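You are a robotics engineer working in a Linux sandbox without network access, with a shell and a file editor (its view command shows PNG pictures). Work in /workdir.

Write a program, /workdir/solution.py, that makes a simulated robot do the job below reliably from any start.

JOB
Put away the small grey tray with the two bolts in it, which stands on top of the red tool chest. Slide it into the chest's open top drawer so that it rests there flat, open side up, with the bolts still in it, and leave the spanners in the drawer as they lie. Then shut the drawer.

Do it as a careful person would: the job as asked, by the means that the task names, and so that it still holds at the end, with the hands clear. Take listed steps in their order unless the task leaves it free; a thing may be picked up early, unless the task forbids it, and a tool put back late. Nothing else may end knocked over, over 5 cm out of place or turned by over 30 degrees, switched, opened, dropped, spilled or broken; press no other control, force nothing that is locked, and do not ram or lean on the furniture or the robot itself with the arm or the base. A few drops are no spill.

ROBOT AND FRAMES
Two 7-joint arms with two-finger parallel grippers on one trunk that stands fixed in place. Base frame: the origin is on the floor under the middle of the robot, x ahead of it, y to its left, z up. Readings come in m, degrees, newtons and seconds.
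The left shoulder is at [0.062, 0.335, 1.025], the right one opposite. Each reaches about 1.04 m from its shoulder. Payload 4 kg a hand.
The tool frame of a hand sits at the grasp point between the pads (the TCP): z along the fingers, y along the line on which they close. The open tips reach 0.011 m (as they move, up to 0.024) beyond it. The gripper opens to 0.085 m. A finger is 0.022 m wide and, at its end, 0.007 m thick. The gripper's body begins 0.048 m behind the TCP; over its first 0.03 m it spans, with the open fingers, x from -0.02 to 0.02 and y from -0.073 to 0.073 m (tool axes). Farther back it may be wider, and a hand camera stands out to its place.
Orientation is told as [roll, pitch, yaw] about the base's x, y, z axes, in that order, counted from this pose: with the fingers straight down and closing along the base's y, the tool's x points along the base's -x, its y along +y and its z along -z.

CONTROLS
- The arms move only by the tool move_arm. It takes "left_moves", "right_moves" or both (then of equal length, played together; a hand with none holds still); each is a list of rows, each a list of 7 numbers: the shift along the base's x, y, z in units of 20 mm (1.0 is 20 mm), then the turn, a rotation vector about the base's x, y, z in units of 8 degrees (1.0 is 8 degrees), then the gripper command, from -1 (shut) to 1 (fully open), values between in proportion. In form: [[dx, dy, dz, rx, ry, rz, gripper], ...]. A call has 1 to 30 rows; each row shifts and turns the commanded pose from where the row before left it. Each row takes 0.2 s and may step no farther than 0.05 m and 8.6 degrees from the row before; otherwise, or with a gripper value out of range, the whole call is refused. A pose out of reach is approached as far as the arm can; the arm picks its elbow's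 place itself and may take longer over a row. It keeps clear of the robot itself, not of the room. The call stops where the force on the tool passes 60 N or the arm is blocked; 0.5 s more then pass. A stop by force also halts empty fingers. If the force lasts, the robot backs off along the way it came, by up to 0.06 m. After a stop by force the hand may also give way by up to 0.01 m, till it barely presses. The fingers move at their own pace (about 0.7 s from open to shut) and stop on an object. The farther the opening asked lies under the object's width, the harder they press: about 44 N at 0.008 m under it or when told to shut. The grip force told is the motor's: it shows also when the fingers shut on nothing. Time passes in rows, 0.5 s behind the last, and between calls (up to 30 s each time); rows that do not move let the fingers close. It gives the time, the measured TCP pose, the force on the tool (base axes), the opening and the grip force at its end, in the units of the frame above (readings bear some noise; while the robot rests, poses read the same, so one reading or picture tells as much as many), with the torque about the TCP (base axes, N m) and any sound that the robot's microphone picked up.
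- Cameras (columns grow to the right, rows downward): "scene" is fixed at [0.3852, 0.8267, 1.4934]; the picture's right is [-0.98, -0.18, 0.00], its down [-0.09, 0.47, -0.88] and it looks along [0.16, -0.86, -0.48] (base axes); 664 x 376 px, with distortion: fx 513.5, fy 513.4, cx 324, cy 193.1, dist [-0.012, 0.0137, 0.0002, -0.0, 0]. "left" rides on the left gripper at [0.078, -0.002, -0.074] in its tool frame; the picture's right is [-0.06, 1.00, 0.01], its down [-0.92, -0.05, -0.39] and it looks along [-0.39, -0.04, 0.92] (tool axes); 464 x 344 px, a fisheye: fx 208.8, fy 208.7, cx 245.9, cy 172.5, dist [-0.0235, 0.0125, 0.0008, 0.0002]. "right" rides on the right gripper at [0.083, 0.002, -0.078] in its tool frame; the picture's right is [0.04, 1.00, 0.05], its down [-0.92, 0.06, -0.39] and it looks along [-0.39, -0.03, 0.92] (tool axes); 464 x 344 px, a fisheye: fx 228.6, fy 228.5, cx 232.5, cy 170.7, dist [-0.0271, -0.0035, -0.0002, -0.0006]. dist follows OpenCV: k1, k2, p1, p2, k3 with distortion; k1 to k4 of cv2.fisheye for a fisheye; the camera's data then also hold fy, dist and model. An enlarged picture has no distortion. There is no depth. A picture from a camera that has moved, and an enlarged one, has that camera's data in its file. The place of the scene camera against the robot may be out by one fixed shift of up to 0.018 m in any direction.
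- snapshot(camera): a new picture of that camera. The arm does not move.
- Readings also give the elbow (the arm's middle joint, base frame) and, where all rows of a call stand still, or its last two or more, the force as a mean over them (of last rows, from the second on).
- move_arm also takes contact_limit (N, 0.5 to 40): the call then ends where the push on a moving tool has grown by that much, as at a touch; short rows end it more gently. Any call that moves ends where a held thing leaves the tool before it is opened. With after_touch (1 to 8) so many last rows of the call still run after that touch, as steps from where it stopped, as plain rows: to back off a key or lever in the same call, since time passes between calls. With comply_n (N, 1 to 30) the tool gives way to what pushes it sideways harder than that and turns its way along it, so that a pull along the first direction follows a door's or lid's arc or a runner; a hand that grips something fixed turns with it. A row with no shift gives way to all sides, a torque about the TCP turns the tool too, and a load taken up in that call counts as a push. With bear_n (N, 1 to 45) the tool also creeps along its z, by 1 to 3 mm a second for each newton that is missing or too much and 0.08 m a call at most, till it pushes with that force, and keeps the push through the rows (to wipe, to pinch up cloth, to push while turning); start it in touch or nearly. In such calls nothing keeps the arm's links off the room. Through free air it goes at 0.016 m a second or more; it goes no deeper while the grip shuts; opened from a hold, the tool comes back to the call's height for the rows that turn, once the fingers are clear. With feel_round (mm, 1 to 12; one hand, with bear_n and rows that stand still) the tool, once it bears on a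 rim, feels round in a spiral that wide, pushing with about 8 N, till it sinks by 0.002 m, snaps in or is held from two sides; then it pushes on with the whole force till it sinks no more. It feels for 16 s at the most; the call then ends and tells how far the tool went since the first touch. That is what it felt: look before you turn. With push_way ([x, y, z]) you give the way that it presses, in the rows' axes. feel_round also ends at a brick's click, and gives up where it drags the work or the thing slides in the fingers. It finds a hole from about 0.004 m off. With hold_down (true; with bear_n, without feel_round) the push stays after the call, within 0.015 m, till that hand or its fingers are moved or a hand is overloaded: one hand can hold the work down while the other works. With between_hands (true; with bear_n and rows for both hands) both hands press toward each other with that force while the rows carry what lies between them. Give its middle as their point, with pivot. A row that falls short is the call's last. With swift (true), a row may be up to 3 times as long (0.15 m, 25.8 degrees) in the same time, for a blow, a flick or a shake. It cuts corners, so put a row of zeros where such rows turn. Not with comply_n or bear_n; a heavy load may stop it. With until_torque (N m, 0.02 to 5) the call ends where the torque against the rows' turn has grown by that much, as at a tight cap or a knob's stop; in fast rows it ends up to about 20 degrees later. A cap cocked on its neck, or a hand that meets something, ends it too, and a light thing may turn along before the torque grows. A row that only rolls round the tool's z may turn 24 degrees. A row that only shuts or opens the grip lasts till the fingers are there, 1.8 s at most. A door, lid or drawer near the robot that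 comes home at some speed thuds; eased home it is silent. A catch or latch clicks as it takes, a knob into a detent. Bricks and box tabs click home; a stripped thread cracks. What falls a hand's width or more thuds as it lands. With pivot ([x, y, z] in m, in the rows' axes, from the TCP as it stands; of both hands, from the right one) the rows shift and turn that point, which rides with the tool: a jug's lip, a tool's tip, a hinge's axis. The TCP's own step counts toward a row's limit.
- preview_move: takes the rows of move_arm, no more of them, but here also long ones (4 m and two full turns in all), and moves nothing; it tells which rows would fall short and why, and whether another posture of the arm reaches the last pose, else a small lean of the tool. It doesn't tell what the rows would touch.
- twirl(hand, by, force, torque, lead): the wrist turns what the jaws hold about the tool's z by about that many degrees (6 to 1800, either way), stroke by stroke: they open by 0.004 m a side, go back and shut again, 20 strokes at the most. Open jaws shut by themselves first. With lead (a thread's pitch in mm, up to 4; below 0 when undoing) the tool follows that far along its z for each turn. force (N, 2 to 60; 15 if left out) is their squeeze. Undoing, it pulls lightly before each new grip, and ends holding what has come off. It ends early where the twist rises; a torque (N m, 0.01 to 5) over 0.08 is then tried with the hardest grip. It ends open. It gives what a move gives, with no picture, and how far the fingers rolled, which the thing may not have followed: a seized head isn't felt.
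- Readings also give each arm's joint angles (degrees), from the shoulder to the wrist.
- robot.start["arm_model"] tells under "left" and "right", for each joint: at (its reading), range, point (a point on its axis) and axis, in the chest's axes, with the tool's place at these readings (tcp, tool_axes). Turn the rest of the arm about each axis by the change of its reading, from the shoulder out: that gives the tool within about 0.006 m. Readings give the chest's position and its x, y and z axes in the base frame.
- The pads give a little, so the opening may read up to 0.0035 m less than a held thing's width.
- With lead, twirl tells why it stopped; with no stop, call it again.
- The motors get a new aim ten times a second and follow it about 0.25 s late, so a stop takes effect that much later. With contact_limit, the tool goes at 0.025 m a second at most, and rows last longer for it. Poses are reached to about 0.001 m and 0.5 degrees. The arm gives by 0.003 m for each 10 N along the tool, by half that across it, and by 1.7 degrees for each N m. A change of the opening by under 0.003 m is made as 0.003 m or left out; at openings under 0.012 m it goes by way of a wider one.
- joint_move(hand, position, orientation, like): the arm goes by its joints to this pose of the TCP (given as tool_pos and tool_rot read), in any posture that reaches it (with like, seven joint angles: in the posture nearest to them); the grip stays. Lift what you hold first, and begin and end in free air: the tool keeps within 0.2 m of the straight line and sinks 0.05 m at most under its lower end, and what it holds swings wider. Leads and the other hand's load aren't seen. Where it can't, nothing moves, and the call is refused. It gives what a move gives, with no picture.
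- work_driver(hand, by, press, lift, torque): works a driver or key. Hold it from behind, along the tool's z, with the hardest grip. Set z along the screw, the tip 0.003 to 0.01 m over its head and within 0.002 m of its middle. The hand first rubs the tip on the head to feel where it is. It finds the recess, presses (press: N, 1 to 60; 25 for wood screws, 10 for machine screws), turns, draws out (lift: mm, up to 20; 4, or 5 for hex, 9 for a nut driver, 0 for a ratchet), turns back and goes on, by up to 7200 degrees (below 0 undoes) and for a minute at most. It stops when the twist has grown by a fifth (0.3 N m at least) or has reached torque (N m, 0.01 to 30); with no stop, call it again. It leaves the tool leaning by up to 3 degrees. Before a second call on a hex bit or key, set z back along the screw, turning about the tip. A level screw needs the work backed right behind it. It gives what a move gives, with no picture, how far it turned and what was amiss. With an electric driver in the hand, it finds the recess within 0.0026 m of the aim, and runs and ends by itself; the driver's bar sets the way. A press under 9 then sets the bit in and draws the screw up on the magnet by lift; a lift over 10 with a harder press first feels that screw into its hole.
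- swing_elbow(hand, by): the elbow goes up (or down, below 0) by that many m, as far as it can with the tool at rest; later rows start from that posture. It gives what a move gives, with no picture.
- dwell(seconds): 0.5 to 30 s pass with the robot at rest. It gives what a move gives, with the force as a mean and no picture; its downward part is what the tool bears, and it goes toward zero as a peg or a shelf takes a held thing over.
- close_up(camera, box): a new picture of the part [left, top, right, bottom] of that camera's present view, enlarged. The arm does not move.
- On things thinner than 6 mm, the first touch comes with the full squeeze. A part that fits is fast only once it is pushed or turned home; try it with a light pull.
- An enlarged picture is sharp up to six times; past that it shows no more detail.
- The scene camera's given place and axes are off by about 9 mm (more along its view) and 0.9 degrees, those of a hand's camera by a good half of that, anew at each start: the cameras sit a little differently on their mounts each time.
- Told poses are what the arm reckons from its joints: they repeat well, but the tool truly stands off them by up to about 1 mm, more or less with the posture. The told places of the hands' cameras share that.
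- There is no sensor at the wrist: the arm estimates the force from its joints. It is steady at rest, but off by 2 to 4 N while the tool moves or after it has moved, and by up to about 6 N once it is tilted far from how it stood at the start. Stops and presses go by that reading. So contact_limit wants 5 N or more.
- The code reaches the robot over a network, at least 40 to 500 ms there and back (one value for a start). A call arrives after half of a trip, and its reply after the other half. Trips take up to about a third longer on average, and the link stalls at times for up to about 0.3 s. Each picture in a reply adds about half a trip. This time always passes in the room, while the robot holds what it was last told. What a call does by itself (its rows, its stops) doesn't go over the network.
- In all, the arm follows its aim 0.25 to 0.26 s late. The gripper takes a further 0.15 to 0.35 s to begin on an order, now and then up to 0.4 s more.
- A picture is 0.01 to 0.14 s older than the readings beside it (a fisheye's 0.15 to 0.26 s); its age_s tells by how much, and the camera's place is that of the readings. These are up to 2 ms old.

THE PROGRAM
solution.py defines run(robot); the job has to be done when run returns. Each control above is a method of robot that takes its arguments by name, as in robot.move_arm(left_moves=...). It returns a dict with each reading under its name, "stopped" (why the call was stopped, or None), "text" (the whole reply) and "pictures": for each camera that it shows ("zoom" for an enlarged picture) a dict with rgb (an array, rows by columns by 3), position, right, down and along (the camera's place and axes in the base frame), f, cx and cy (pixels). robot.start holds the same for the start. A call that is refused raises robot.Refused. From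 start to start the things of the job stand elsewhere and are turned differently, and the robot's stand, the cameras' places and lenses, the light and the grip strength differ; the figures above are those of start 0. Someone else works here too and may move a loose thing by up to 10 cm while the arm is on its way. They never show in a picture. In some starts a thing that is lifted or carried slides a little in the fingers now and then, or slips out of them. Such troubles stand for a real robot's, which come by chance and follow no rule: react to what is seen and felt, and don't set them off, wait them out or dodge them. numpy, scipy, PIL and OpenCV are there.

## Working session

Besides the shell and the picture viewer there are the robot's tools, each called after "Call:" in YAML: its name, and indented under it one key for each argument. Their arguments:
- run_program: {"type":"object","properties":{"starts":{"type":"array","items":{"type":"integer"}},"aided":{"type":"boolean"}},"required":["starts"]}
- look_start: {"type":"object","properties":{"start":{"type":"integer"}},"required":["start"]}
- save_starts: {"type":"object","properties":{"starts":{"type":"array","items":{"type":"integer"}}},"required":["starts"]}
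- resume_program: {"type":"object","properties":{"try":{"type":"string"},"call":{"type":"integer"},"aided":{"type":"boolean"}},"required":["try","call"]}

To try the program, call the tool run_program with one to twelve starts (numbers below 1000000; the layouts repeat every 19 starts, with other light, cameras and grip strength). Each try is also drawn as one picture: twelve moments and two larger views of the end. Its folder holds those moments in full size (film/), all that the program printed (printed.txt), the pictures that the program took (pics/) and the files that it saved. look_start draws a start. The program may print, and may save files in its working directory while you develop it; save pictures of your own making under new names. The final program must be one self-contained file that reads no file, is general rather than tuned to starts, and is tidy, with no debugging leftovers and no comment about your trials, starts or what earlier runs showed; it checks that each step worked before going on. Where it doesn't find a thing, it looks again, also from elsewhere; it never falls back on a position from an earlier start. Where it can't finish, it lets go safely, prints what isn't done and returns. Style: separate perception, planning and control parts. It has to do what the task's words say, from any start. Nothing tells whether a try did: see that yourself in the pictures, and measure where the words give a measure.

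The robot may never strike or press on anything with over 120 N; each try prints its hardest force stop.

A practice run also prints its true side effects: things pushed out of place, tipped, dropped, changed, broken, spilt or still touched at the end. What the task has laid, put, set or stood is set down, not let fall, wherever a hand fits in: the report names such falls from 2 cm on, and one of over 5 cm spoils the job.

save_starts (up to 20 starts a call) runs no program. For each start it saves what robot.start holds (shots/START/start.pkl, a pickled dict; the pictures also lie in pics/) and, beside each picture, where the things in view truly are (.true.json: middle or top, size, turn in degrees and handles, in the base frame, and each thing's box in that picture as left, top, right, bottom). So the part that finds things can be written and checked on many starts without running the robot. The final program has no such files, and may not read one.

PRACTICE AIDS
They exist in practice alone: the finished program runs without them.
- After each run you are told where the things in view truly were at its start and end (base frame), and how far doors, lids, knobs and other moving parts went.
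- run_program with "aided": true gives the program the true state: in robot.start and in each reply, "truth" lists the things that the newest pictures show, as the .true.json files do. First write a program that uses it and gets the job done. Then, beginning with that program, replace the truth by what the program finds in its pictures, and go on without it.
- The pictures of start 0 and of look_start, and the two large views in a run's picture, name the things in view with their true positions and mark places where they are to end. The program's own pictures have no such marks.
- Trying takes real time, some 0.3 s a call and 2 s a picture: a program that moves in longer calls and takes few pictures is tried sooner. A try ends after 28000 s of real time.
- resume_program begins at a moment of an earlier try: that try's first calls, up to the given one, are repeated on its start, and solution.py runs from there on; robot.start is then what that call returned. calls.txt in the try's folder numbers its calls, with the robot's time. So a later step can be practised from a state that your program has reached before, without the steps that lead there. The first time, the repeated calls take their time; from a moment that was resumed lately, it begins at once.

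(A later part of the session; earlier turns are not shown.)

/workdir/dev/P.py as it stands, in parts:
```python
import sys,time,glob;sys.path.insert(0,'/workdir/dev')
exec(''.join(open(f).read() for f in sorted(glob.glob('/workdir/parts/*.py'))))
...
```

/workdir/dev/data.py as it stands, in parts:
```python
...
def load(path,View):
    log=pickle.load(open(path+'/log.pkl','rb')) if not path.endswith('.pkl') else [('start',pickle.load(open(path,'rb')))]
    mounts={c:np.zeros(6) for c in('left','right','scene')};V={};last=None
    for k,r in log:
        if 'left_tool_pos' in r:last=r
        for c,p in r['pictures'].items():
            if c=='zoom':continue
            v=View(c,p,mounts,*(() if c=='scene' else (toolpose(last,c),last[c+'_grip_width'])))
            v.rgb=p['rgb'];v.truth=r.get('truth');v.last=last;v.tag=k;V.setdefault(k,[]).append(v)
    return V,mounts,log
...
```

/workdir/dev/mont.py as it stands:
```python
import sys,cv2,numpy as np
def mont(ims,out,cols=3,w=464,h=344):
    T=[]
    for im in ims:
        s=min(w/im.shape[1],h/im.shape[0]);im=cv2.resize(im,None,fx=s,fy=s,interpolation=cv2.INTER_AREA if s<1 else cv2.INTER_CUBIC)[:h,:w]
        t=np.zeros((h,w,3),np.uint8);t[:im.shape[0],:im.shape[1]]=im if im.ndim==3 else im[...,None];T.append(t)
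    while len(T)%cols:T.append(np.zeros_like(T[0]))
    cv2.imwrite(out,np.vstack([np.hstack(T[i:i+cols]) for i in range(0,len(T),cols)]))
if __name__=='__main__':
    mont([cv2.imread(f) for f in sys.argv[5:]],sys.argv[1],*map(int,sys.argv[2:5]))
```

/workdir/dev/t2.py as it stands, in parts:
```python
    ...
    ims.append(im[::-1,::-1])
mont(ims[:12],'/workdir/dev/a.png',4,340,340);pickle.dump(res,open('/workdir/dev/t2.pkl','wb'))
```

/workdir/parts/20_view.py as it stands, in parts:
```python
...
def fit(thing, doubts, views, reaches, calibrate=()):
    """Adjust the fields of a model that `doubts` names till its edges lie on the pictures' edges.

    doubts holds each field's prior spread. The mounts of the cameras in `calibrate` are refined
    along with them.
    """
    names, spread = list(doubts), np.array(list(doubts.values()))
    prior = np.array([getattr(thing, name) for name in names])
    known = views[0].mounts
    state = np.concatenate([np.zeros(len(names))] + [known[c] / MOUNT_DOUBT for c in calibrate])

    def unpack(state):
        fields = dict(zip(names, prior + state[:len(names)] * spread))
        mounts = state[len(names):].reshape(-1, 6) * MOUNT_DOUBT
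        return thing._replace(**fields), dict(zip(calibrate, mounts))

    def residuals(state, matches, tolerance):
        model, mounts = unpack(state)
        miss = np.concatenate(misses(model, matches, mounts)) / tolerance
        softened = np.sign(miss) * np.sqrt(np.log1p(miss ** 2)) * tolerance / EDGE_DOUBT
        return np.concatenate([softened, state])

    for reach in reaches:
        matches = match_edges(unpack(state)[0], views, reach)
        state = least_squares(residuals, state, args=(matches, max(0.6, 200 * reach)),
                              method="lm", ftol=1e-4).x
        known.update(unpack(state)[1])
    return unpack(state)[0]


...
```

```bash
cd /workdir && wc -l parts/* && cut -c1-420 runs/008_start100/out.txt
```

```text
  108 parts/10_common.py
  175 parts/20_view.py
  222 parts/30_chest.py
  129 parts/40_tray.py
  213 parts/50_plan.py
  105 parts/60_rig.py
  298 parts/70_job.py
 1250 total
   8.7 swing_hands/swing ('r', [0.4554, -0.1451, 1.1616], [26, -7, 1, 101, 0, 52, 1], [1.0, 1.7, 1.0], 0.0853) 
  19.8 swing_hands/swing ('l', [0.3428, 0.1621, 1.1583], [17, -19, -29, 110, 21, 61, -54], [-0.4, 1.9, 2.0], 0.0853) 
  22.0 find_drawer/grip ('l', [0.3427, 0.1621, 1.1584], [17, -19, -29, 110, 21, 61, -54], [-0.3, 1.9, 1.9], 0.0) ('r', [0.4553, -0.145, 1.1616], [26, -7, 1, 101, 0, 52, 1], [0.1, 0.5, 1.1], 0.0) 
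# chest (0.4483 0.0192 0.8958 22.2 None 0.2974 0.3090 0.0862 0.0650)
  26.1 feel_height/travel ('r', [0.5204, -0.1352, 0.9501], [24, 30, 2, 84, -1, 66, 3], [-0.1, 0.5, -0.1], 0.0) 
  30.1 feel_height/feel ('r', [0.5198, -0.1353, 0.9231], [24, 32, 2, 86, -1, 62, 4], [0.0, -0.2, 1.1], 0.0) stopped in row 17 (right hand): the force on the tool changed by as much as was asked; the commanded pose now lies on the row's line, as far along as the tool got
# touch 0.0033 (0.0000 -0.2000 1.1000)
  31.3 feel_height/travel ('r', [0.5197, -0.1354, 0.9501], [24, 30, 2, 84, -1, 66, 4], [0.0, 0.4, -1.3], 0.0) 
  33.8 feel_height/travel ('r', [0.4555, -0.1454, 1.1614], [24, -7, 0, 101, -1, 52, 2], [0.8, 0.4, 0.0], 0.0) 
  36.5 look_from/travel ('l', [0.5213, 0.2088, 1.1125], [22, -6, 6, 122, 13, 15, -15], [-1.6, 0.3, 3.4], 0.0) ('r', [0.6237, -0.0665, 1.1136], [25, 14, 0, 94, 0, 26, 0], [1.4, 0.3, 0.5], 0.0) 
# chest (0.4472 0.0189 0.8990 22.2 0.2801 0.2974 0.3086 0.0874 0.0642)
# support 0.9792 -0.0025
# tray (0.8093 0.0058 0.9903 105.4 0.1205 0.0942 0.0000 0.0000)
# maps arr(5632, 3) arr(6454, 3)
# plan (0.0376 right (2 1 35) (0.6884 -0.1196 0.8386 21.4 0.1205 0.0942 0.0000 0.0000))
  42.1 take_turn/travel ('l', [0.3977, 0.5129, 1.225], [7, -17, 23, 96, 14, 65, -13], [1.4, -0.8, 0.0], 0.0) ('r', [0.6267, -0.0666, 1.1137], [24, 15, 0, 94, 0, 26, 1], [1.4, 0.6, 0.3], 0.0) 
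# preview {'stopped': None, 'text': 'every row is in reach', 'every row is in reach': '', 'truth': [{'name': 'bolt tray', 'centre': [0.808, 0.005, 0.976], 'size': [0.122, 0.096, 0.028], 'yaw': -75.0, 'tilt': 0, 'foot_top_z': [0.961, 0.99]}, {'name': 'red chest first drawer inside', 'top': [0.626, 0.09, 0.81], 'size': [0.576, 0.32], 'yaw': -68.0}, {'name': 'red chest first drawer', 'centre': [0.586, 0.074, 0.835], 'ha
  44.2 approach/travel ('r', [0.7624, -0.0768, 1.0762], [23, 37, 5, 58, 0, 50, -5], [0.5, 1.4, 0.7], 0.0201) 
  46.1 approach/travel ('r', [0.819, -0.0541, 1.0457], [23, 49, 5, 42, -1, 54, -5], [1.1, 0.6, 1.1], 0.0201) 
# support 1.0000 -0.0004
# sight (0.8067 0.0038 0.9903 105.2 0.1199 0.0940 0.0000 0.0000)
# bolts ((0.8443 (0.8234 0.0162 0.9733) 110.0) (0.3233 (0.8474 -0.0144 0.9733) 110.0))
# plan (0.0362 right (2 1 35) (0.6940 -0.1173 0.8386 21.2 0.1199 0.0940 0.0000 0.0000))
  47.7 approach/travel ('r', [0.8159, -0.0557, 1.0467], [23, 48, 5, 43, -1, 54, -6], [1.2, -0.1, 2.6], 0.0201) 
  50.9 pinch/feel ('r', [0.8165, -0.0563, 0.9961], [23, 49, 4, 50, -1, 47, -5], [0.5, -0.4, 0.9], 0.0201) 
  52.7 pinch/grip ('r', [0.8165, -0.0563, 0.996], [23, 49, 5, 50, -1, 47, -5], [0.6, 0.0, 1.1], 0.0027) 
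# support 1.0000 -0.0004
# sight (0.8070 0.0024 0.9903 105.6 0.1204 0.0940 0.0000 0.0000)
# bolts ((0.8852 (0.8280 -0.0016 0.9733) 90.0) (0.6336 (0.8057 0.0296 0.9733) 20.0))
  59.2 carry/feel ('r', [0.6869, -0.1087, 0.9956], [24, 30, 5, 87, 1, 29, -6], [0.3, 0.9, 2.2], 0.0027) 
  63.9 carry/travel ('r', [0.6363, -0.1329, 0.996], [52, 54, 48, 52, -2, 85, -88], [-1.7, -1.7, -0.3], 0.0027) 
# support 1.0000 -0.0078
# sight (0.6929 -0.1179 0.9825 21.1 0.1199 0.0940 -2.7 0.6697)
# bolts ((0.7753 (0.7014 -0.1359 0.9655) 20.0) (0.7481 (0.7315 -0.1047 0.9655) 110.0))
  65.1 set_down/travel ('r', [0.6381, -0.1332, 0.9964], [51, 52, 47, 52, -3, 84, -88], [-2.4, -0.7, -1.6], 0.0027) 
  70.9 set_down/feel ('r', [0.6376, -0.1335, 0.866], [53, 60, 44, 63, -5, 68, -93], [-0.6, 0.0, 0.3], 0.0027) 
  74.4 set_down/feel ('r', [0.6385, -0.1327, 0.8516], [52, 60, 44, 64, -6, 67, -93], [-0.7, -0.1, 1.2], 0.0027) stopped in row 15 (right hand): the force on the tool changed by as much as was asked; the commanded pose now lies on the row's line, as far along as the tool got
# landed True (0.0010 0.0004 -0.0002) (-0.7000 -0.1000 1.2000)
  76.8 let_go/grip ('r', [0.6382, -0.1328, 0.8504], [52, 61, 44, 64, -6, 67, -93], [-0.6, 0.1, 1.0], 0.0201) 
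  79.0 let_go/travel ('r', [0.6382, -0.133, 0.9001], [52, 57, 44, 61, -4, 72, -92], [-0.6, 0.0, 0.4], 0.0201) 
# support 1.0000 -0.0003
# sight (0.6949 -0.1162 0.8384 21.1 0.1199 0.0940 -0.4136 -0.4567)
# bolts ((0.7660 (0.7089 -0.1302 0.8214) 30.0) (0.3162 (0.7421 -0.1098 0.8214) 120.0))
  81.8 rise/travel ('r', [0.638, -0.1333, 1.0736], [47, 50, 45, 39, -2, 97, -85], [-0.3, -0.8, -0.9], 0.0201) 
# push (0.0790 right ((0.3722 -0.0117 0.8840) arr(3, 3)) ((0.6546 0.1036 0.8840) arr(3, 3)))
  86.2 shut_drawer/travel ('l', [0.398, 0.5126, 1.225], [7, -17, 23, 97, 14, 65, -13], [0.7, 0.2, 1.4], 0.0) ('r', [0.3722, -0.0118, 1.0241], [85, 4, 30, 115, 23, 37, -48], [3.4, -0.7, 0.9], 0.0) 
  89.2 shut_drawer/travel ('r', [0.3716, -0.0116, 0.884], [84, 22, 34, 129, 27, 7, -58], [0.8, 0.1, 1.3], 0.0) 
 101.3 shut_drawer/feel ('r', [0.6327, 0.0934, 0.8833], [41, 46, 1, 76, 16, 31, -30], [-6.5, -4.4, 3.4], 0.0) 
 106.4 shut_drawer/feel ('r', [0.656, 0.1049, 0.8846], [40, 48, 0, 71, 16, 33, -29], [-3.5, -2.2, 3.7], 0.0) stopped in row 23 (right hand): the force on the tool changed by as much as was asked; the commanded pose now lies on the row's line, as far along as the tool got heard: click
# pushed True -0.0017 True -4.1
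 108.4 shut_drawer/travel ('r', [0.6087, 0.0848, 0.884], [43, 42, 3, 84, 17, 26, -32], [1.5, -0.2, 1.0], 0.0) 
 110.4 shut_drawer/travel ('r', [0.5065, 0.0437, 0.9838], [49, 23, 4, 98, 18, 32, -36], [1.2, -0.7, 1.2], 0.0) 
# shut {'bar': np.float64(0.9583333333333334), 'outer': np.float64(0.0), 'inner': np.float64(0.9583333333333334), ('end', -1): np.float64(1.0), ('end', 1): np.float64(1.0), ('wall', -1): np.float64(0.08333333333333333), ('wall', 1): np.float64(0.4166666666666667), 'bevel': np.float64(0.4), 'mat': np.float64(0.5)}
The tray rests in the drawer, and the drawer is shut.
```

Call:
run_program:
  starts: [101,102,103,104,105,106,107,108,109,110]

```text
start 101: the program ran to its end; ended at 110 s after 38 calls; force stops 0; side effects: none; picture: runs/009_start101/film.png
truly, at the start (base frame, m): bolt tray middle [0.84, 0.002, 0.972], turned 160.0 degrees; red chest first drawer inside top [0.667, 0.072, 0.806], turned -66.0 degrees; red chest first drawer middle [0.627, 0.054, 0.831], slid to 0.2808 (shut 0.0, open 0.328); combination spanner middle [0.532, 0.012, 0.809], turned -67.0 degrees; combination spanner middle [0.563, 0.025, 0.809], turned -66.0 degrees; combination spanner middle [0.597, 0.04, 0.809], turned -67.0 degrees
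truly, at the end (base frame, m): red chest first drawer middle [0.884, 0.168, 0.831], slid to -0.0 (shut 0.0, open 0.328); ratchet middle [0.72, 0.314, 0.974], turned -50.0 degrees; ratchet middle [0.768, 0.116, 0.723], turned -66.0 degrees; combination spanner middle [0.854, 0.154, 0.809], turned -67.0 degrees; extension bar middle [0.814, 0.139, 0.716], turned -68.0 degrees; red chest second drawer middle [0.853, 0.155, 0.731], slid to 0.0332 (shut 0.0, open 0.328)
truly, parts that move: red chest first drawer slides from 0 (shut) to 328 (open) mm: 280.8 at the start, -0 to 280.8 on the way, -0 at the end; red chest second drawer slides from 0 (shut) to 328 (open) mm: 33.2 at the start, 33.2 to 33.2 on the way, 33.2 at the end

start 102: the program ran to its end; ended at 121 s after 38 calls; force stops 0; side effects: none; picture: runs/009_start102/film.png
truly, at the start (base frame, m): bolt tray middle [0.843, -0.084, 0.976], turned 103.0 degrees; red chest first drawer inside top [0.699, -0.002, 0.81], turned -71.0 degrees; red chest first drawer middle [0.658, -0.016, 0.835], slid to 0.2578 (shut 0.0, open 0.328)
truly, at the end (base frame, m): bolt tray middle [0.996, -0.13, 0.825], turned 20.0 degrees; red chest first drawer middle [0.902, 0.067, 0.835], slid to -0.0 (shut 0.0, open 0.328); combination spanner middle [0.804, 0.033, 0.813], turned -72.0 degrees; combination spanner middle [0.835, 0.044, 0.813], turned -71.0 degrees; combination spanner middle [0.871, 0.056, 0.813], turned -72.0 degrees; combination spanner middle [0.918, 0.072, 0.814], turned -71.0 degrees; screwdriver middle [0.764, 0.016, 0.622], turned -69.0 degrees; ratchet middle [0.871, 0.25, 0.978], turned -81.0 degrees; red chest second drawer middle [0.902, 0.067, 0.735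], slid to 0.0 (shut 0.0, open 0.328)
truly, parts that move: red chest first drawer slides from 0 (shut) to 328 (open) mm: 257.8 at the start, -0 to 257.8 on the way, -0 at the end; red chest second drawer slides from 0 (shut) to 328 (open) mm: 0 at the start, 0 to 0 on the way, 0 at the end

start 103: the program ran to its end; ended at 113 s after 39 calls; force stops 0; side effects: none; picture: runs/009_start103/film.png
truly, at the start (base frame, m): bolt tray middle [0.752, 0.112, 0.967], turned -38.0 degrees; red chest first drawer inside top [0.624, -0.007, 0.801], turned -68.0 degrees; red chest first drawer middle [0.583, -0.023, 0.826], slid to 0.3213 (shut 0.0, open 0.328); combination spanner middle [0.487, -0.061, 0.803], turned -69.0 degrees; combination spanner middle [0.518, -0.049, 0.804], turned -68.0 degrees; combination spanner middle [0.553, -0.035, 0.804], turned -69.0 degrees; combination spanner middle [0.599, -0.017, 0.804], turned -68.0 degrees; combination spanner middle [0.641, 0.0, 0.805], turned -69.0 degrees; hex bolt middle [0.741, 0.098, 0.964], turned 63.0 degrees
truly, at the end (base frame, m): bolt tray middle [0.813, 0.298, 0.816], turned 21.0 degrees; red chest first drawer middle [0.882, 0.096, 0.826], slid to -0.0 (shut 0.0, open 0.328); combination spanner middle [0.851, 0.084, 0.804], turned -69.0 degrees; ratchet middle [0.826, 0.264, 0.968], turned -79.0 degrees; red chest second drawer middle [0.882, 0.096, 0.726], slid to 0.0 (shut 0.0, open 0.328)
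truly, parts that move: red chest first drawer slides from 0 (shut) to 328 (open) mm: 321.3 at the start, -0 to 321.3 on the way, -0 at the end; red chest second drawer slides from 0 (shut) to 328 (open) mm: 0 at the start, 0 to 0 on the way, 0 at the end

start 104: the program ran to its end; ended at 118 s after 39 calls; force stops 0; side effects: none; picture: runs/009_start104/film.png
truly, at the start (base frame, m): bolt tray middle [0.752, -0.103, 0.966], turned 14.0 degrees; red chest first drawer inside top [0.548, -0.032, 0.801], turned -73.0 degrees; red chest first drawer middle [0.507, -0.045, 0.826], slid to 0.318 (shut 0.0, open 0.328); combination spanner middle [0.407, -0.076, 0.804], turned -73.0 degrees; combination spanner middle [0.439, -0.066, 0.804], turned -73.0 degrees; combination spanner middle [0.475, -0.055, 0.804], turned -73.0 degrees; hex bolt middle [0.757, -0.121, 0.964], turned 116.0 degrees; hex bolt middle [0.748, -0.086, 0.964], turned 116.0 degrees; combination spanner middle [0.522, -0.04, 0.805], turned -72.0 degrees; combination spanner middle [0.566, -0.027, 0.805], turned -74.0 degrees; combination spanner middle [0.626, -0.008, 0.805], turned -71.0 degrees; ratchet middle [0.732, 0.27, 0.968], turned -40.0 degrees
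truly, at the end (base frame, m): bolt tray middle [0.905, -0.149, 0.815], turned 14.0 degrees; red chest first drawer middle [0.81, 0.05, 0.826], slid to -0.0 (shut 0.0, open 0.328); combination spanner middle [0.711, 0.019, 0.804], turned -73.0 degrees; combination spanner middle [0.743, 0.029, 0.804], turned -73.0 degrees; ratchet middle [0.677, 0.007, 0.717], turned -72.0 degrees; combination spanner middle [0.779, 0.04, 0.804], turned -73.0 degrees; extension bar middle [0.725, 0.025, 0.71], turned -74.0 degrees; ratchet middle [0.732, 0.27, 0.968], turned -40.0 degrees; red chest second drawer middle [0.766, 0.036, 0.726], slid to 0.0461 (shut 0.0, open 0.328); combination spanner middle [0.826, 0.054, 0.805], turned -72.0 degrees
truly, parts that move: red chest first drawer slides from 0 (shut) to 328 (open) mm: 318 at the start, -0 to 318 on the way, -0 at the end; red chest second drawer slides from 0 (shut) to 328 (open) mm: 46.1 at the start, 46.1 to 46.1 on the way, 46.1 at the end

start 105: the program ran to its end; ended at 115 s after 38 calls; force stops 0; side effects: none; picture: runs/009_start105/film.png
truly, at the start (base frame, m): bolt tray middle [0.776, -0.028, 0.978], turned 172.0 degrees; red chest first drawer inside top [0.632, 0.082, 0.812], turned -65.0 degrees; red chest first drawer middle [0.593, 0.064, 0.837], slid to 0.2331 (shut 0.0, open 0.328); combination spanner middle [0.498, 0.02, 0.815], turned -66.0 degrees; combination spanner middle [0.528, 0.034, 0.815], turned -65.0 degrees; combination spanner middle [0.563, 0.05, 0.815], turned -66.0 degrees; ratchet middle [0.719, 0.259, 0.98], turned -85.0 degrees
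truly, at the end (base frame, m): bolt tray middle [0.873, -0.03, 0.827], turned 172.0 degrees; red chest first drawer middle [0.804, 0.162, 0.837], slid to -0.0 (shut 0.0, open 0.328); ratchet middle [0.678, 0.102, 0.729], turned -65.0 degrees; ratchet middle [0.719, 0.259, 0.98], turned -85.0 degrees; combination spanner middle [0.774, 0.147, 0.815], turned -66.0 degrees; extension bar middle [0.723, 0.126, 0.722], turned -67.0 degrees; red chest second drawer middle [0.763, 0.142, 0.737], slid to 0.0461 (shut 0.0, open 0.328)
truly, parts that move: red chest first drawer slides from 0 (shut) to 328 (open) mm: 233.1 at the start, -0 to 233.1 on the way, -0 at the end; red chest second drawer slides from 0 (shut) to 328 (open) mm: 46.1 at the start, 46.1 to 46.1 on the way, 46.1 at the end

start 106: the program ran to its end; ended at 114 s after 38 calls; force stops 0; side effects: none; picture: runs/009_start106/film.png
truly, at the start (base frame, m): bolt tray middle [0.824, 0.057, 0.98], turned 48.0 degrees; red chest first drawer inside top [0.662, 0.12, 0.814], turned -64.0 degrees; red chest first drawer middle [0.623, 0.101, 0.839], slid to 0.2683 (shut 0.0, open 0.328); combination spanner middle [0.53, 0.054, 0.816], turned -64.0 degrees; combination spanner middle [0.56, 0.069, 0.817], turned -63.0 degrees; combination spanner middle [0.594, 0.086, 0.817], turned -64.0 degrees
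truly, at the end (base frame, m): bolt tray middle [0.979, 0.041, 0.829], turned 24.0 degrees; red chest first drawer middle [0.863, 0.221, 0.839], slid to -0.0 (shut 0.0, open 0.328); ratchet middle [0.737, 0.323, 0.981], turned -62.0 degrees; combination spanner middle [0.834, 0.206, 0.817], turned -64.0 degrees; red chest second drawer middle [0.863, 0.221, 0.739], slid to 0.0 (shut 0.0, open 0.328)
truly, parts that move: red chest first drawer slides from 0 (shut) to 328 (open) mm: 268.3 at the start, -0 to 268.3 on the way, -0 at the end; red chest second drawer slides from 0 (shut) to 328 (open) mm: 0 at the start, 0 to 0 on the way, 0 at the end

start 107: the program ran to its end; ended at 124 s after 40 calls; force stops 0; side effects: none; picture: runs/009_start107/film.png
truly, at the start (base frame, m): bolt tray middle [0.757, -0.035, 0.972], turned -42.0 degrees; red chest first drawer inside top [0.545, 0.008, 0.807], turned -70.0 degrees; red chest first drawer middle [0.504, -0.007, 0.831], slid to 0.3176 (shut 0.0, open 0.328); combination spanner middle [0.406, -0.043, 0.809], turned -71.0 degrees; combination spanner middle [0.438, -0.032, 0.809], turned -70.0 degrees; combination spanner middle [0.473, -0.019, 0.809], turned -70.0 degrees; ratchet middle [0.696, 0.276, 0.974], turned -78.0 degrees
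truly, at the end (base frame, m): bolt tray middle [0.883, -0.102, 0.821], turned -162.0 degrees; red chest first drawer middle [0.802, 0.102, 0.831], slid to -0.0 (shut 0.0, open 0.328); combination spanner middle [0.704, 0.066, 0.809], turned -71.0 degrees; combination spanner middle [0.736, 0.078, 0.809], turned -70.0 degrees; combination spanner middle [0.771, 0.09, 0.809], turned -70.0 degrees; ratchet middle [0.696, 0.276, 0.974], turned -78.0 degrees; combination spanner middle [0.818, 0.107, 0.81], turned -69.0 degrees; screwdriver middle [0.672, 0.051, 0.618], turned -68.0 degrees; red chest second drawer middle [0.802, 0.102, 0.731], slid to 0.0 (shut 0.0, open 0.328)
truly, parts that move: red chest first drawer slides from 0 (shut) to 328 (open) mm: 317.6 at the start, -0 to 317.6 on the way, -0 at the end; red chest second drawer slides from 0 (shut) to 328 (open) mm: 0 at the start, 0 to 0 on the way, 0 at the end

start 108: the program ran to its end; ended at 109 s after 38 calls; force stops 0; side effects: none; picture: runs/009_start108/film.png
truly, at the start (base frame, m): bolt tray middle [0.797, -0.076, 0.982], turned 9.0 degrees; red chest first drawer inside top [0.666, 0.02, 0.817], turned -70.0 degrees; red chest first drawer middle [0.625, 0.006, 0.841], slid to 0.2341 (shut 0.0, open 0.328); combination spanner middle [0.527, -0.03, 0.819], turned -71.0 degrees; combination spanner middle [0.558, -0.018, 0.819], turned -70.0 degrees; combination spanner middle [0.594, -0.006, 0.82], turned -71.0 degrees; ratchet middle [0.745, 0.227, 0.984], turned -47.0 degrees
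truly, at the end (base frame, m): bolt tray middle [0.895, -0.109, 0.831], turned -10.0 degrees; red chest first drawer middle [0.845, 0.084, 0.841], slid to -0.0 (shut 0.0, open 0.328); combination spanner middle [0.747, 0.049, 0.819], turned -71.0 degrees; ratchet middle [0.699, 0.031, 0.733], turned -70.0 degrees; combination spanner middle [0.779, 0.06, 0.819], turned -70.0 degrees; ratchet middle [0.745, 0.227, 0.984], turned -47.0 degrees; extension bar middle [0.747, 0.051, 0.726], turned -72.0 degrees; combination spanner middle [0.814, 0.073, 0.82], turned -71.0 degrees; red chest second drawer middle [0.787, 0.064, 0.741], slid to 0.0613 (shut 0.0, open 0.328); combination spanner middle [0.861, 0.09, 0.82], turned -70.0 degrees; hex bolt middle [0.898, -0.091, 0.829], turned 92.0 degrees; hex bolt middle [0.892, -0.127, 0.829], turned 92.0 degrees
truly, parts that move: red chest first drawer slides from 0 (shut) to 328 (open) mm: 234.1 at the start, -0 to 234.1 on the way, -0 at the end; red chest second drawer slides from 0 (shut) to 328 (open) mm: 61.3 at the start, 61.3 to 61.3 on the way, 61.3 at the end

start 109: the program ran to its end; ended at 273 s after 132 calls; force stops 0; side effects: none; picture: runs/009_start109/film.png
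truly, at the start (base frame, m): bolt tray middle [0.855, -0.154, 0.972], turned -51.0 degrees; red chest first drawer inside top [0.707, -0.028, 0.807], turned -75.0 degrees; red chest first drawer middle [0.665, -0.039, 0.831], slid to 0.2278 (shut 0.0, open 0.328); combination spanner middle [0.564, -0.066, 0.809], turned -76.0 degrees; ratchet middle [0.809, 0.186, 0.974], turned -67.0 degrees; combination spanner middle [0.596, -0.058, 0.809], turned -75.0 degrees; combination spanner middle [0.633, -0.048, 0.81], turned -76.0 degrees; combination spanner middle [0.68, -0.035, 0.81], turned -75.0 degrees
truly, at the end (base frame, m): bolt tray middle [0.864, -0.167, 0.972], turned -51.0 degrees; red chest first drawer inside top [0.707, -0.028, 0.807], turned -75.0 degrees; red chest first drawer middle [0.665, -0.039, 0.831], slid to 0.2278 (shut 0.0, open 0.328); hex bolt middle [0.85, -0.18, 0.97], turned 50.0 degrees; hex bolt middle [0.879, -0.156, 0.97], turned 50.0 degrees; ratchet middle [0.809, 0.186, 0.974], turned -67.0 degrees; combination spanner middle [0.596, -0.058, 0.809], turned -75.0 degrees; combination spanner middle [0.633, -0.048, 0.81], turned -76.0 degrees; combination spanner middle [0.564, -0.066, 0.809], turned -76.0 degrees; combination spanner middle [0.68, -0.035, 0.81], turned -75.0 degrees; combination spanner middle [0.725, -0.023, 0.81], turned -76.0 degrees; combination spanner middle [0.785, -0.007, 0.811], turned -73.0 degrees
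truly, parts that move: red chest first drawer slides from 0 (shut) to 328 (open) mm: 227.8 at the start, 227.8 to 227.8 on the way, 227.8 at the end

start 110: the program ran to its end; ended at 457 s after 170 calls; force stops 0; side effects: caliper bolt was pushed out of place; picture: runs/009_start110/film.png
truly, at the start (base frame, m): bolt tray middle [0.76, -0.041, 0.978], turned 136.0 degrees; red chest first drawer inside top [0.64, 0.017, 0.813], turned -70.0 degrees; red chest first drawer middle [0.599, 0.002, 0.838], slid to 0.25 (shut 0.0, open 0.328)
truly, at the end (base frame, m): bolt tray middle [0.851, -0.128, 0.827], turned 110.0 degrees; red chest first drawer middle [0.834, 0.086, 0.838], slid to -0.0 (shut 0.0, open 0.328); combination spanner middle [0.803, 0.075, 0.816], turned -71.0 degrees; ratchet middle [0.746, 0.245, 0.98], turned -62.0 degrees; red chest second drawer middle [0.834, 0.086, 0.738], slid to 0.0 (shut 0.0, open 0.328)
truly, parts that move: red chest first drawer slides from 0 (shut) to 328 (open) mm: 250 at the start, -0 to 250 on the way, -0 at the end; red chest second drawer slides from 0 (shut) to 328 (open) mm: 0 at the start, 0 to 0 on the way, 0 at the end
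```

```bash
cd /workdir && grep -v -e preview -e '# bolts' runs/009_start109/out.txt | sed -n '10,40p' | cut -c1-230; echo; grep -v -e preview -e '# bolts' runs/009_start110/out.txt | sed -n '12,50p' | cut -c1-230; grep -h Looking runs/009_start110/out.txt
```

```text
  37.7 look_from/travel ('l', [0.562, 0.0817, 1.1094], [40, 6, 10, 106, 16, 22, -22], [-0.2, 1.0, 1.7], 0.0) ('r', [0.6403, -0.2075, 1.1099], [7, 10, -5, 102, -1, 20, 2], [2.0, 0.1, 1.7], 0.0) 
# chest (0.5223 -0.0782 0.8957 15.0 0.2286 0.2964 0.3081 0.0863 0.0648)
# support 1.0000 -0.0001
# tray (0.8559 -0.1559 0.9875 128.5 0.1198 0.0949 0.0000 0.0000)
# maps arr(2960, 3) arr(4779, 3)
# plan (0.0245 right (0 -1 35) (0.7252 -0.2436 0.8364 92.5 0.1198 0.0949 0.0000 0.0000))
  44.7 take_turn/travel ('l', [0.4165, 0.472, 1.2247], [28, -19, 30, 97, 21, 67, -20], [-0.5, 1.0, 1.0], 0.0) ('r', [0.6413, -0.2067, 1.1099], [7, 10, -5, 102, -1, 20, 2], [2.4, -0.2, 2.1], 0.0) 
  47.2 approach/travel ('r', [0.7549, -0.1286, 1.0736], [1, 38, -17, 59, -5, 53, 28], [1.3, 0.0, 1.0], 0.0201) 
  49.4 approach/travel ('r', [0.8129, -0.1135, 1.043], [4, 48, -16, 45, -4, 56, 28], [0.6, -1.4, 0.8], 0.0201) 
# support 1.0000 -0.0004
# sight (0.8555 -0.1567 0.9875 128.7 0.1199 0.0941 0.0000 0.0000)
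# plan (0.0252 right (0 -1 35) (0.6815 -0.2429 0.8364 56.7 0.1199 0.0941 0.0000 0.0000))
  51.6 approach/travel ('r', [0.8126, -0.1146, 1.0442], [4, 48, -16, 45, -4, 56, 29], [1.4, -1.4, 0.1], 0.0201) 
  55.0 pinch/feel ('r', [0.8129, -0.1142, 0.9929], [3, 50, -17, 52, -4, 48, 30], [1.5, -0.2, 1.1], 0.0201) 
  57.0 pinch/grip ('r', [0.8129, -0.1146, 0.9926], [3, 50, -16, 52, -4, 49, 30], [1.5, 0.4, 0.4], 0.0027) 
# support 0.1710 -0.0009
# sight None
Looking again, since the tray is not where it was expected.
  59.5 let_go/grip ('r', [0.8129, -0.1147, 0.9927], [3, 50, -16, 52, -4, 49, 30], [2.0, 0.1, 0.3], 0.0201) 
  61.9 let_go/travel ('r', [0.8127, -0.1144, 1.0431], [4, 48, -16, 44, -4, 57, 28], [0.2, 0.1, 0.4], 0.0201) 
  63.3 rise/travel ('r', [0.8127, -0.1148, 1.0702], [5, 48, -16, 39, -4, 62, 27], [0.2, -0.3, 1.2], 0.0201) 
  67.8 look_from/travel ('l', [0.5634, 0.0811, 1.1088], [39, 6, 10, 106, 16, 22, -23], [-0.8, 2.0, 1.4], 0.0) ('r', [0.6408, -0.2069, 1.1098], [7, 10, -5, 102, -1, 20, 3], [2.4, -0.1, 1.7], 0.0201) 
# support 1.0000 -0.0002
# tray (0.8574 -0.1578 0.9875 128.4 0.1199 0.0949 0.0000 0.0000)
# maps arr(2961, 3) arr(4779, 3)
# plan (0.0245 right (0 -1 35) (0.7252 -0.2436 0.8364 92.4 0.1199 0.0949 0.0000 0.0000))
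  74.0 take_turn/travel ('l', [0.4161, 0.4719, 1.2255], [28, -19, 30, 97, 21, 67, -19], [-0.9, -0.4, 2.4], 0.0) ('r', [0.6411, -0.2067, 1.11], [7, 10, -5, 102, -1, 20, 2], [1.7, -0.4, 1.9], 0.0201) 
  76.5 approach/travel ('r', [0.757, -0.1302, 1.0725], [1, 38, -17, 59, -6, 52, 29], [1.3, -0.8, 1.8], 0.0201) 
  78.6 approach/travel ('r', [0.8147, -0.1152, 1.0446], [4, 48, -15, 44, -4, 56, 28], [1.8, -0.3, 1.2], 0.0201) 
# support 1.0000 -0.0004
# sight (0.8574 -0.1586 0.9875 128.5 0.1200 0.0940 0.0000 0.0000)

# support 1.0000 0.0007
# tray (0.7596 -0.0418 0.9927 135.5 0.1186 0.0923 0.0000 0.0000)
# maps arr(5018, 3) arr(5970, 3)
# plan (0.0366 left (3 -1 40) (0.6264 -0.2058 0.8442 105.5 0.1186 0.0923 0.0000 0.0000))
  45.8 take_turn/travel ('l', [0.5158, 0.127, 1.1132], [3, -2, -27, 117, 34, 19, -43], [1.3, 1.0, -1.0], 0.0) ('r', [0.4131, -0.4799, 1.2248], [-1, -16, 15, 97, 8, 64, -7], [-0.4, -1.3, -1.5], 0.0) 
  49.0 approach/travel ('l', [0.7302, -0.0233, 1.0779], [4, 44, -42, 58, 22, 47, 8], [0.6, 1.2, 0.8], 0.0199) 
  51.0 approach/travel ('l', [0.786, -0.0035, 1.0478], [4, 51, -42, 49, 22, 49, 14], [0.7, 1.5, -0.4], 0.0199) 
# support 1.0000 -0.0002
# sight (0.7592 -0.0395 0.9927 135.4 0.1219 0.0929 0.0000 0.0000)
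# plan (0.0362 left (3 -1 40) (0.6151 -0.2098 0.8442 111.4 0.1219 0.0929 0.0000 0.0000))
  53.2 approach/travel ('l', [0.7863, -0.0013, 1.0483], [4, 52, -42, 48, 22, 50, 15], [0.7, 0.6, 0.5], 0.0199) 
  56.6 pinch/feel ('l', [0.7862, -0.0009, 0.9973], [2, 54, -42, 55, 25, 42, 13], [0.4, 1.3, -0.1], 0.0199) 
  58.4 pinch/grip ('l', [0.786, -0.0013, 0.9978], [2, 54, -42, 55, 25, 42, 13], [0.6, 1.2, -0.1], 0.0028) 
# support 1.0000 -0.0002
# sight (0.7592 -0.0396 0.9927 135.4 0.1219 0.0933 0.0000 0.0000)
  64.8 carry/feel ('l', [0.6667, -0.0425, 0.9976], [6, 40, -36, 81, 25, 28, -1], [1.9, 0.1, -0.4], 0.0028) 
  67.8 carry/travel ('l', [0.655, -0.1865, 0.9971], [14, 56, -50, 54, 26, 46, 22], [1.5, 0.4, 0.4], 0.0028) 
# support 0.4578 -0.0015
# sight None
Looking again, since the tray is not where it was expected.
  70.1 let_go/feel ('l', [0.6544, -0.1865, 1.0129], [15, 56, -50, 52, 25, 49, 22], [0.9, -0.3, -2.7], 0.0028) 
  76.6 let_go/feel ('l', [0.6663, -0.0406, 1.0137], [5, 39, -39, 79, 27, 30, -2], [1.0, 1.6, -3.1], 0.0028) 
  82.7 let_go/feel ('l', [0.7866, -0.0022, 1.0138], [2, 53, -43, 53, 24, 44, 14], [1.3, 0.2, -2.7], 0.0028) 
  86.6 let_go/feel ('l', [0.786, -0.0011, 0.9979], [2, 54, -42, 55, 25, 42, 13], [1.9, 1.7, -0.9], 0.0028) stopped in row 15 (left hand): the force on the tool changed by as much as was asked; the commanded pose now lies on the ro
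  88.3 let_go/grip ('l', [0.7862, -0.0011, 0.9981], [2, 54, -42, 55, 25, 42, 13], [1.3, 2.3, 0.4], 0.0199) 
  90.7 let_go/travel ('l', [0.7861, -0.0008, 1.0481], [3, 52, -43, 49, 23, 50, 14], [2.5, 1.2, 0.7], 0.0199) 
  92.0 rise/travel ('l', [0.786, -0.0008, 1.0759], [4, 51, -43, 44, 22, 54, 15], [0.7, 0.8, 0.6], 0.0199) 
  96.1 look_from/travel ('l', [0.5158, 0.1274, 1.1127], [7, -2, -24, 117, 36, 19, -45], [1.4, -0.3, -0.6], 0.0199) ('r', [0.6061, -0.15, 1.1173], [13, 8, -5, 102, 2, 24, -1], [0.7, -4.0, -1.6], 0.0) 
# support 1.0000 0.0008
# tray (0.7600 -0.0412 0.9927 135.3 0.1186 0.0924 0.0000 0.0000)
# maps arr(5080, 3) arr(5970, 3)
# plan (0.0350 left (3 -1 45) (0.6264 -0.2058 0.8442 105.3 0.1186 0.0924 0.0000 0.0000))
 101.9 take_turn/travel ('l', [0.5158, 0.1273, 1.1126], [7, -2, -24, 117, 36, 19, -45], [2.3, 1.2, 0.4], 0.0199) ('r', [0.4129, -0.4788, 1.2261], [-3, -16, 13, 96, 8, 64, -7], [0.7, -1.5, -1.8], 0.0) 
 105.1 approach/travel ('l', [0.7298, -0.023, 1.0774], [0, 42, -44, 66, 23, 38, 8], [1.7, 0.8, -0.4], 0.0199) 
 107.3 approach/travel ('l', [0.7867, -0.0022, 1.0468], [-1, 50, -45, 57, 23, 39, 14], [0.5, 0.5, 0.3], 0.0199) 
# support 1.0000 -0.0002
# sight (0.7596 -0.0391 0.9927 135.2 0.1219 0.0928 0.0000 0.0000)
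# plan (0.0344 left (3 -1 45) (0.6151 -0.2098 0.8442 111.2 0.1219 0.0928 0.0000 0.0000))
 109.5 approach/travel ('l', [0.786, -0.0002, 1.0485], [-1, 50, -44, 57, 23, 39, 14], [2.8, 0.9, -1.3], 0.0199) 
Looking again, since the tray is not where it was expected.
Looking again, since the tray is not where it was expected.
Looking again, since the tray is not where it was expected.
Looking again, since the tray is not where it was expected.
Looking again, since the tray is not where it was expected.
Looking again, since the tray is not where it was expected.
```

```bash
cd /workdir && cat > dev/show.py <<'E'
import sys,pickle,glob;sys.path.insert(0,'/workdir/dev')
from mont import *
# usage: show.py 009_start109:pinch:0 ...   (run:tag:index or a-b)
ims=[]
for a in sys.argv[1:]:
    run,tag,idx=(a.split(':')+['0'])[:3]
    log=pickle.load(open(sorted(glob.glob(f'/workdir/runs/*start{run}'))[-1]+'/log.pkl','rb'))
    P=[p for k,r in log if k==tag for p in r['pictures'].values()]
    for i in map(int,idx.split(',')):
        im=P[i]['rgb'][...,::-1].copy();cv2.putText(im,f'{run} {tag} {i}',(5,20),0,.6,(0,255,255),2);ims.append(im)
mont(ims,'/workdir/dev/a.png',min(3,len(ims)),464,344)
E
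python dev/show.py 109:approach:0 109:pinch:0 110:pinch:0 110:carry:0,-1 110:stow_tray:-1 && grep -A1 '# support' runs/009_start110/out.txt | grep -v '^--' | paste - - | cut -c1-120 | tail -14
```

```text
# support 0.3704 -0.0011	# sight None
# support 1.0000 0.0010	# tray (0.7592 -0.0412 0.9927 134.2 0.1186 0.0924 0.0000 0.0000)
# support 1.0000 -0.0002	# sight (0.7594 -0.0392 0.9927 134.0 0.1219 0.0927 0.0000 0.0000)
# support 1.0000 -0.0002	# sight (0.7599 -0.0384 0.9927 134.0 0.1219 0.0933 0.0000 0.0000)
# support 0.4160 0.0004	# sight None
# support 1.0000 0.0008	# tray (0.7592 -0.0408 0.9927 134.0 0.1187 0.0925 0.0000 0.0000)
# support 1.0000 -0.0002	# sight (0.7589 -0.0390 0.9927 134.0 0.1219 0.0928 0.0000 0.0000)
# support 1.0000 -0.0002	# sight (0.7592 -0.0389 0.9927 133.9 0.1219 0.0933 0.0000 0.0000)
# support 0.4145 -0.0008	# sight None
# support 1.0000 0.0011	# tray (0.7596 -0.0409 0.9927 133.7 0.1184 0.0921 0.0000 0.0000)
# support 1.0000 -0.0002	# sight (0.7596 -0.0386 0.9927 133.5 0.1219 0.0928 0.0000 0.0000)
# support 1.0000 -0.0002	# sight (0.7597 -0.0383 0.9927 133.7 0.1219 0.0931 0.0000 0.0000)
# support 0.9395 0.0018	# sight (0.6155 -0.2096 0.9945 109.8 0.1219 0.0928 -0.6579 -0.2329)
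# support 1.0000 -0.0017	# sight (0.6148 -0.2097 0.8425 109.5 0.1219 0.0928 -0.4165 -0.5383)
```

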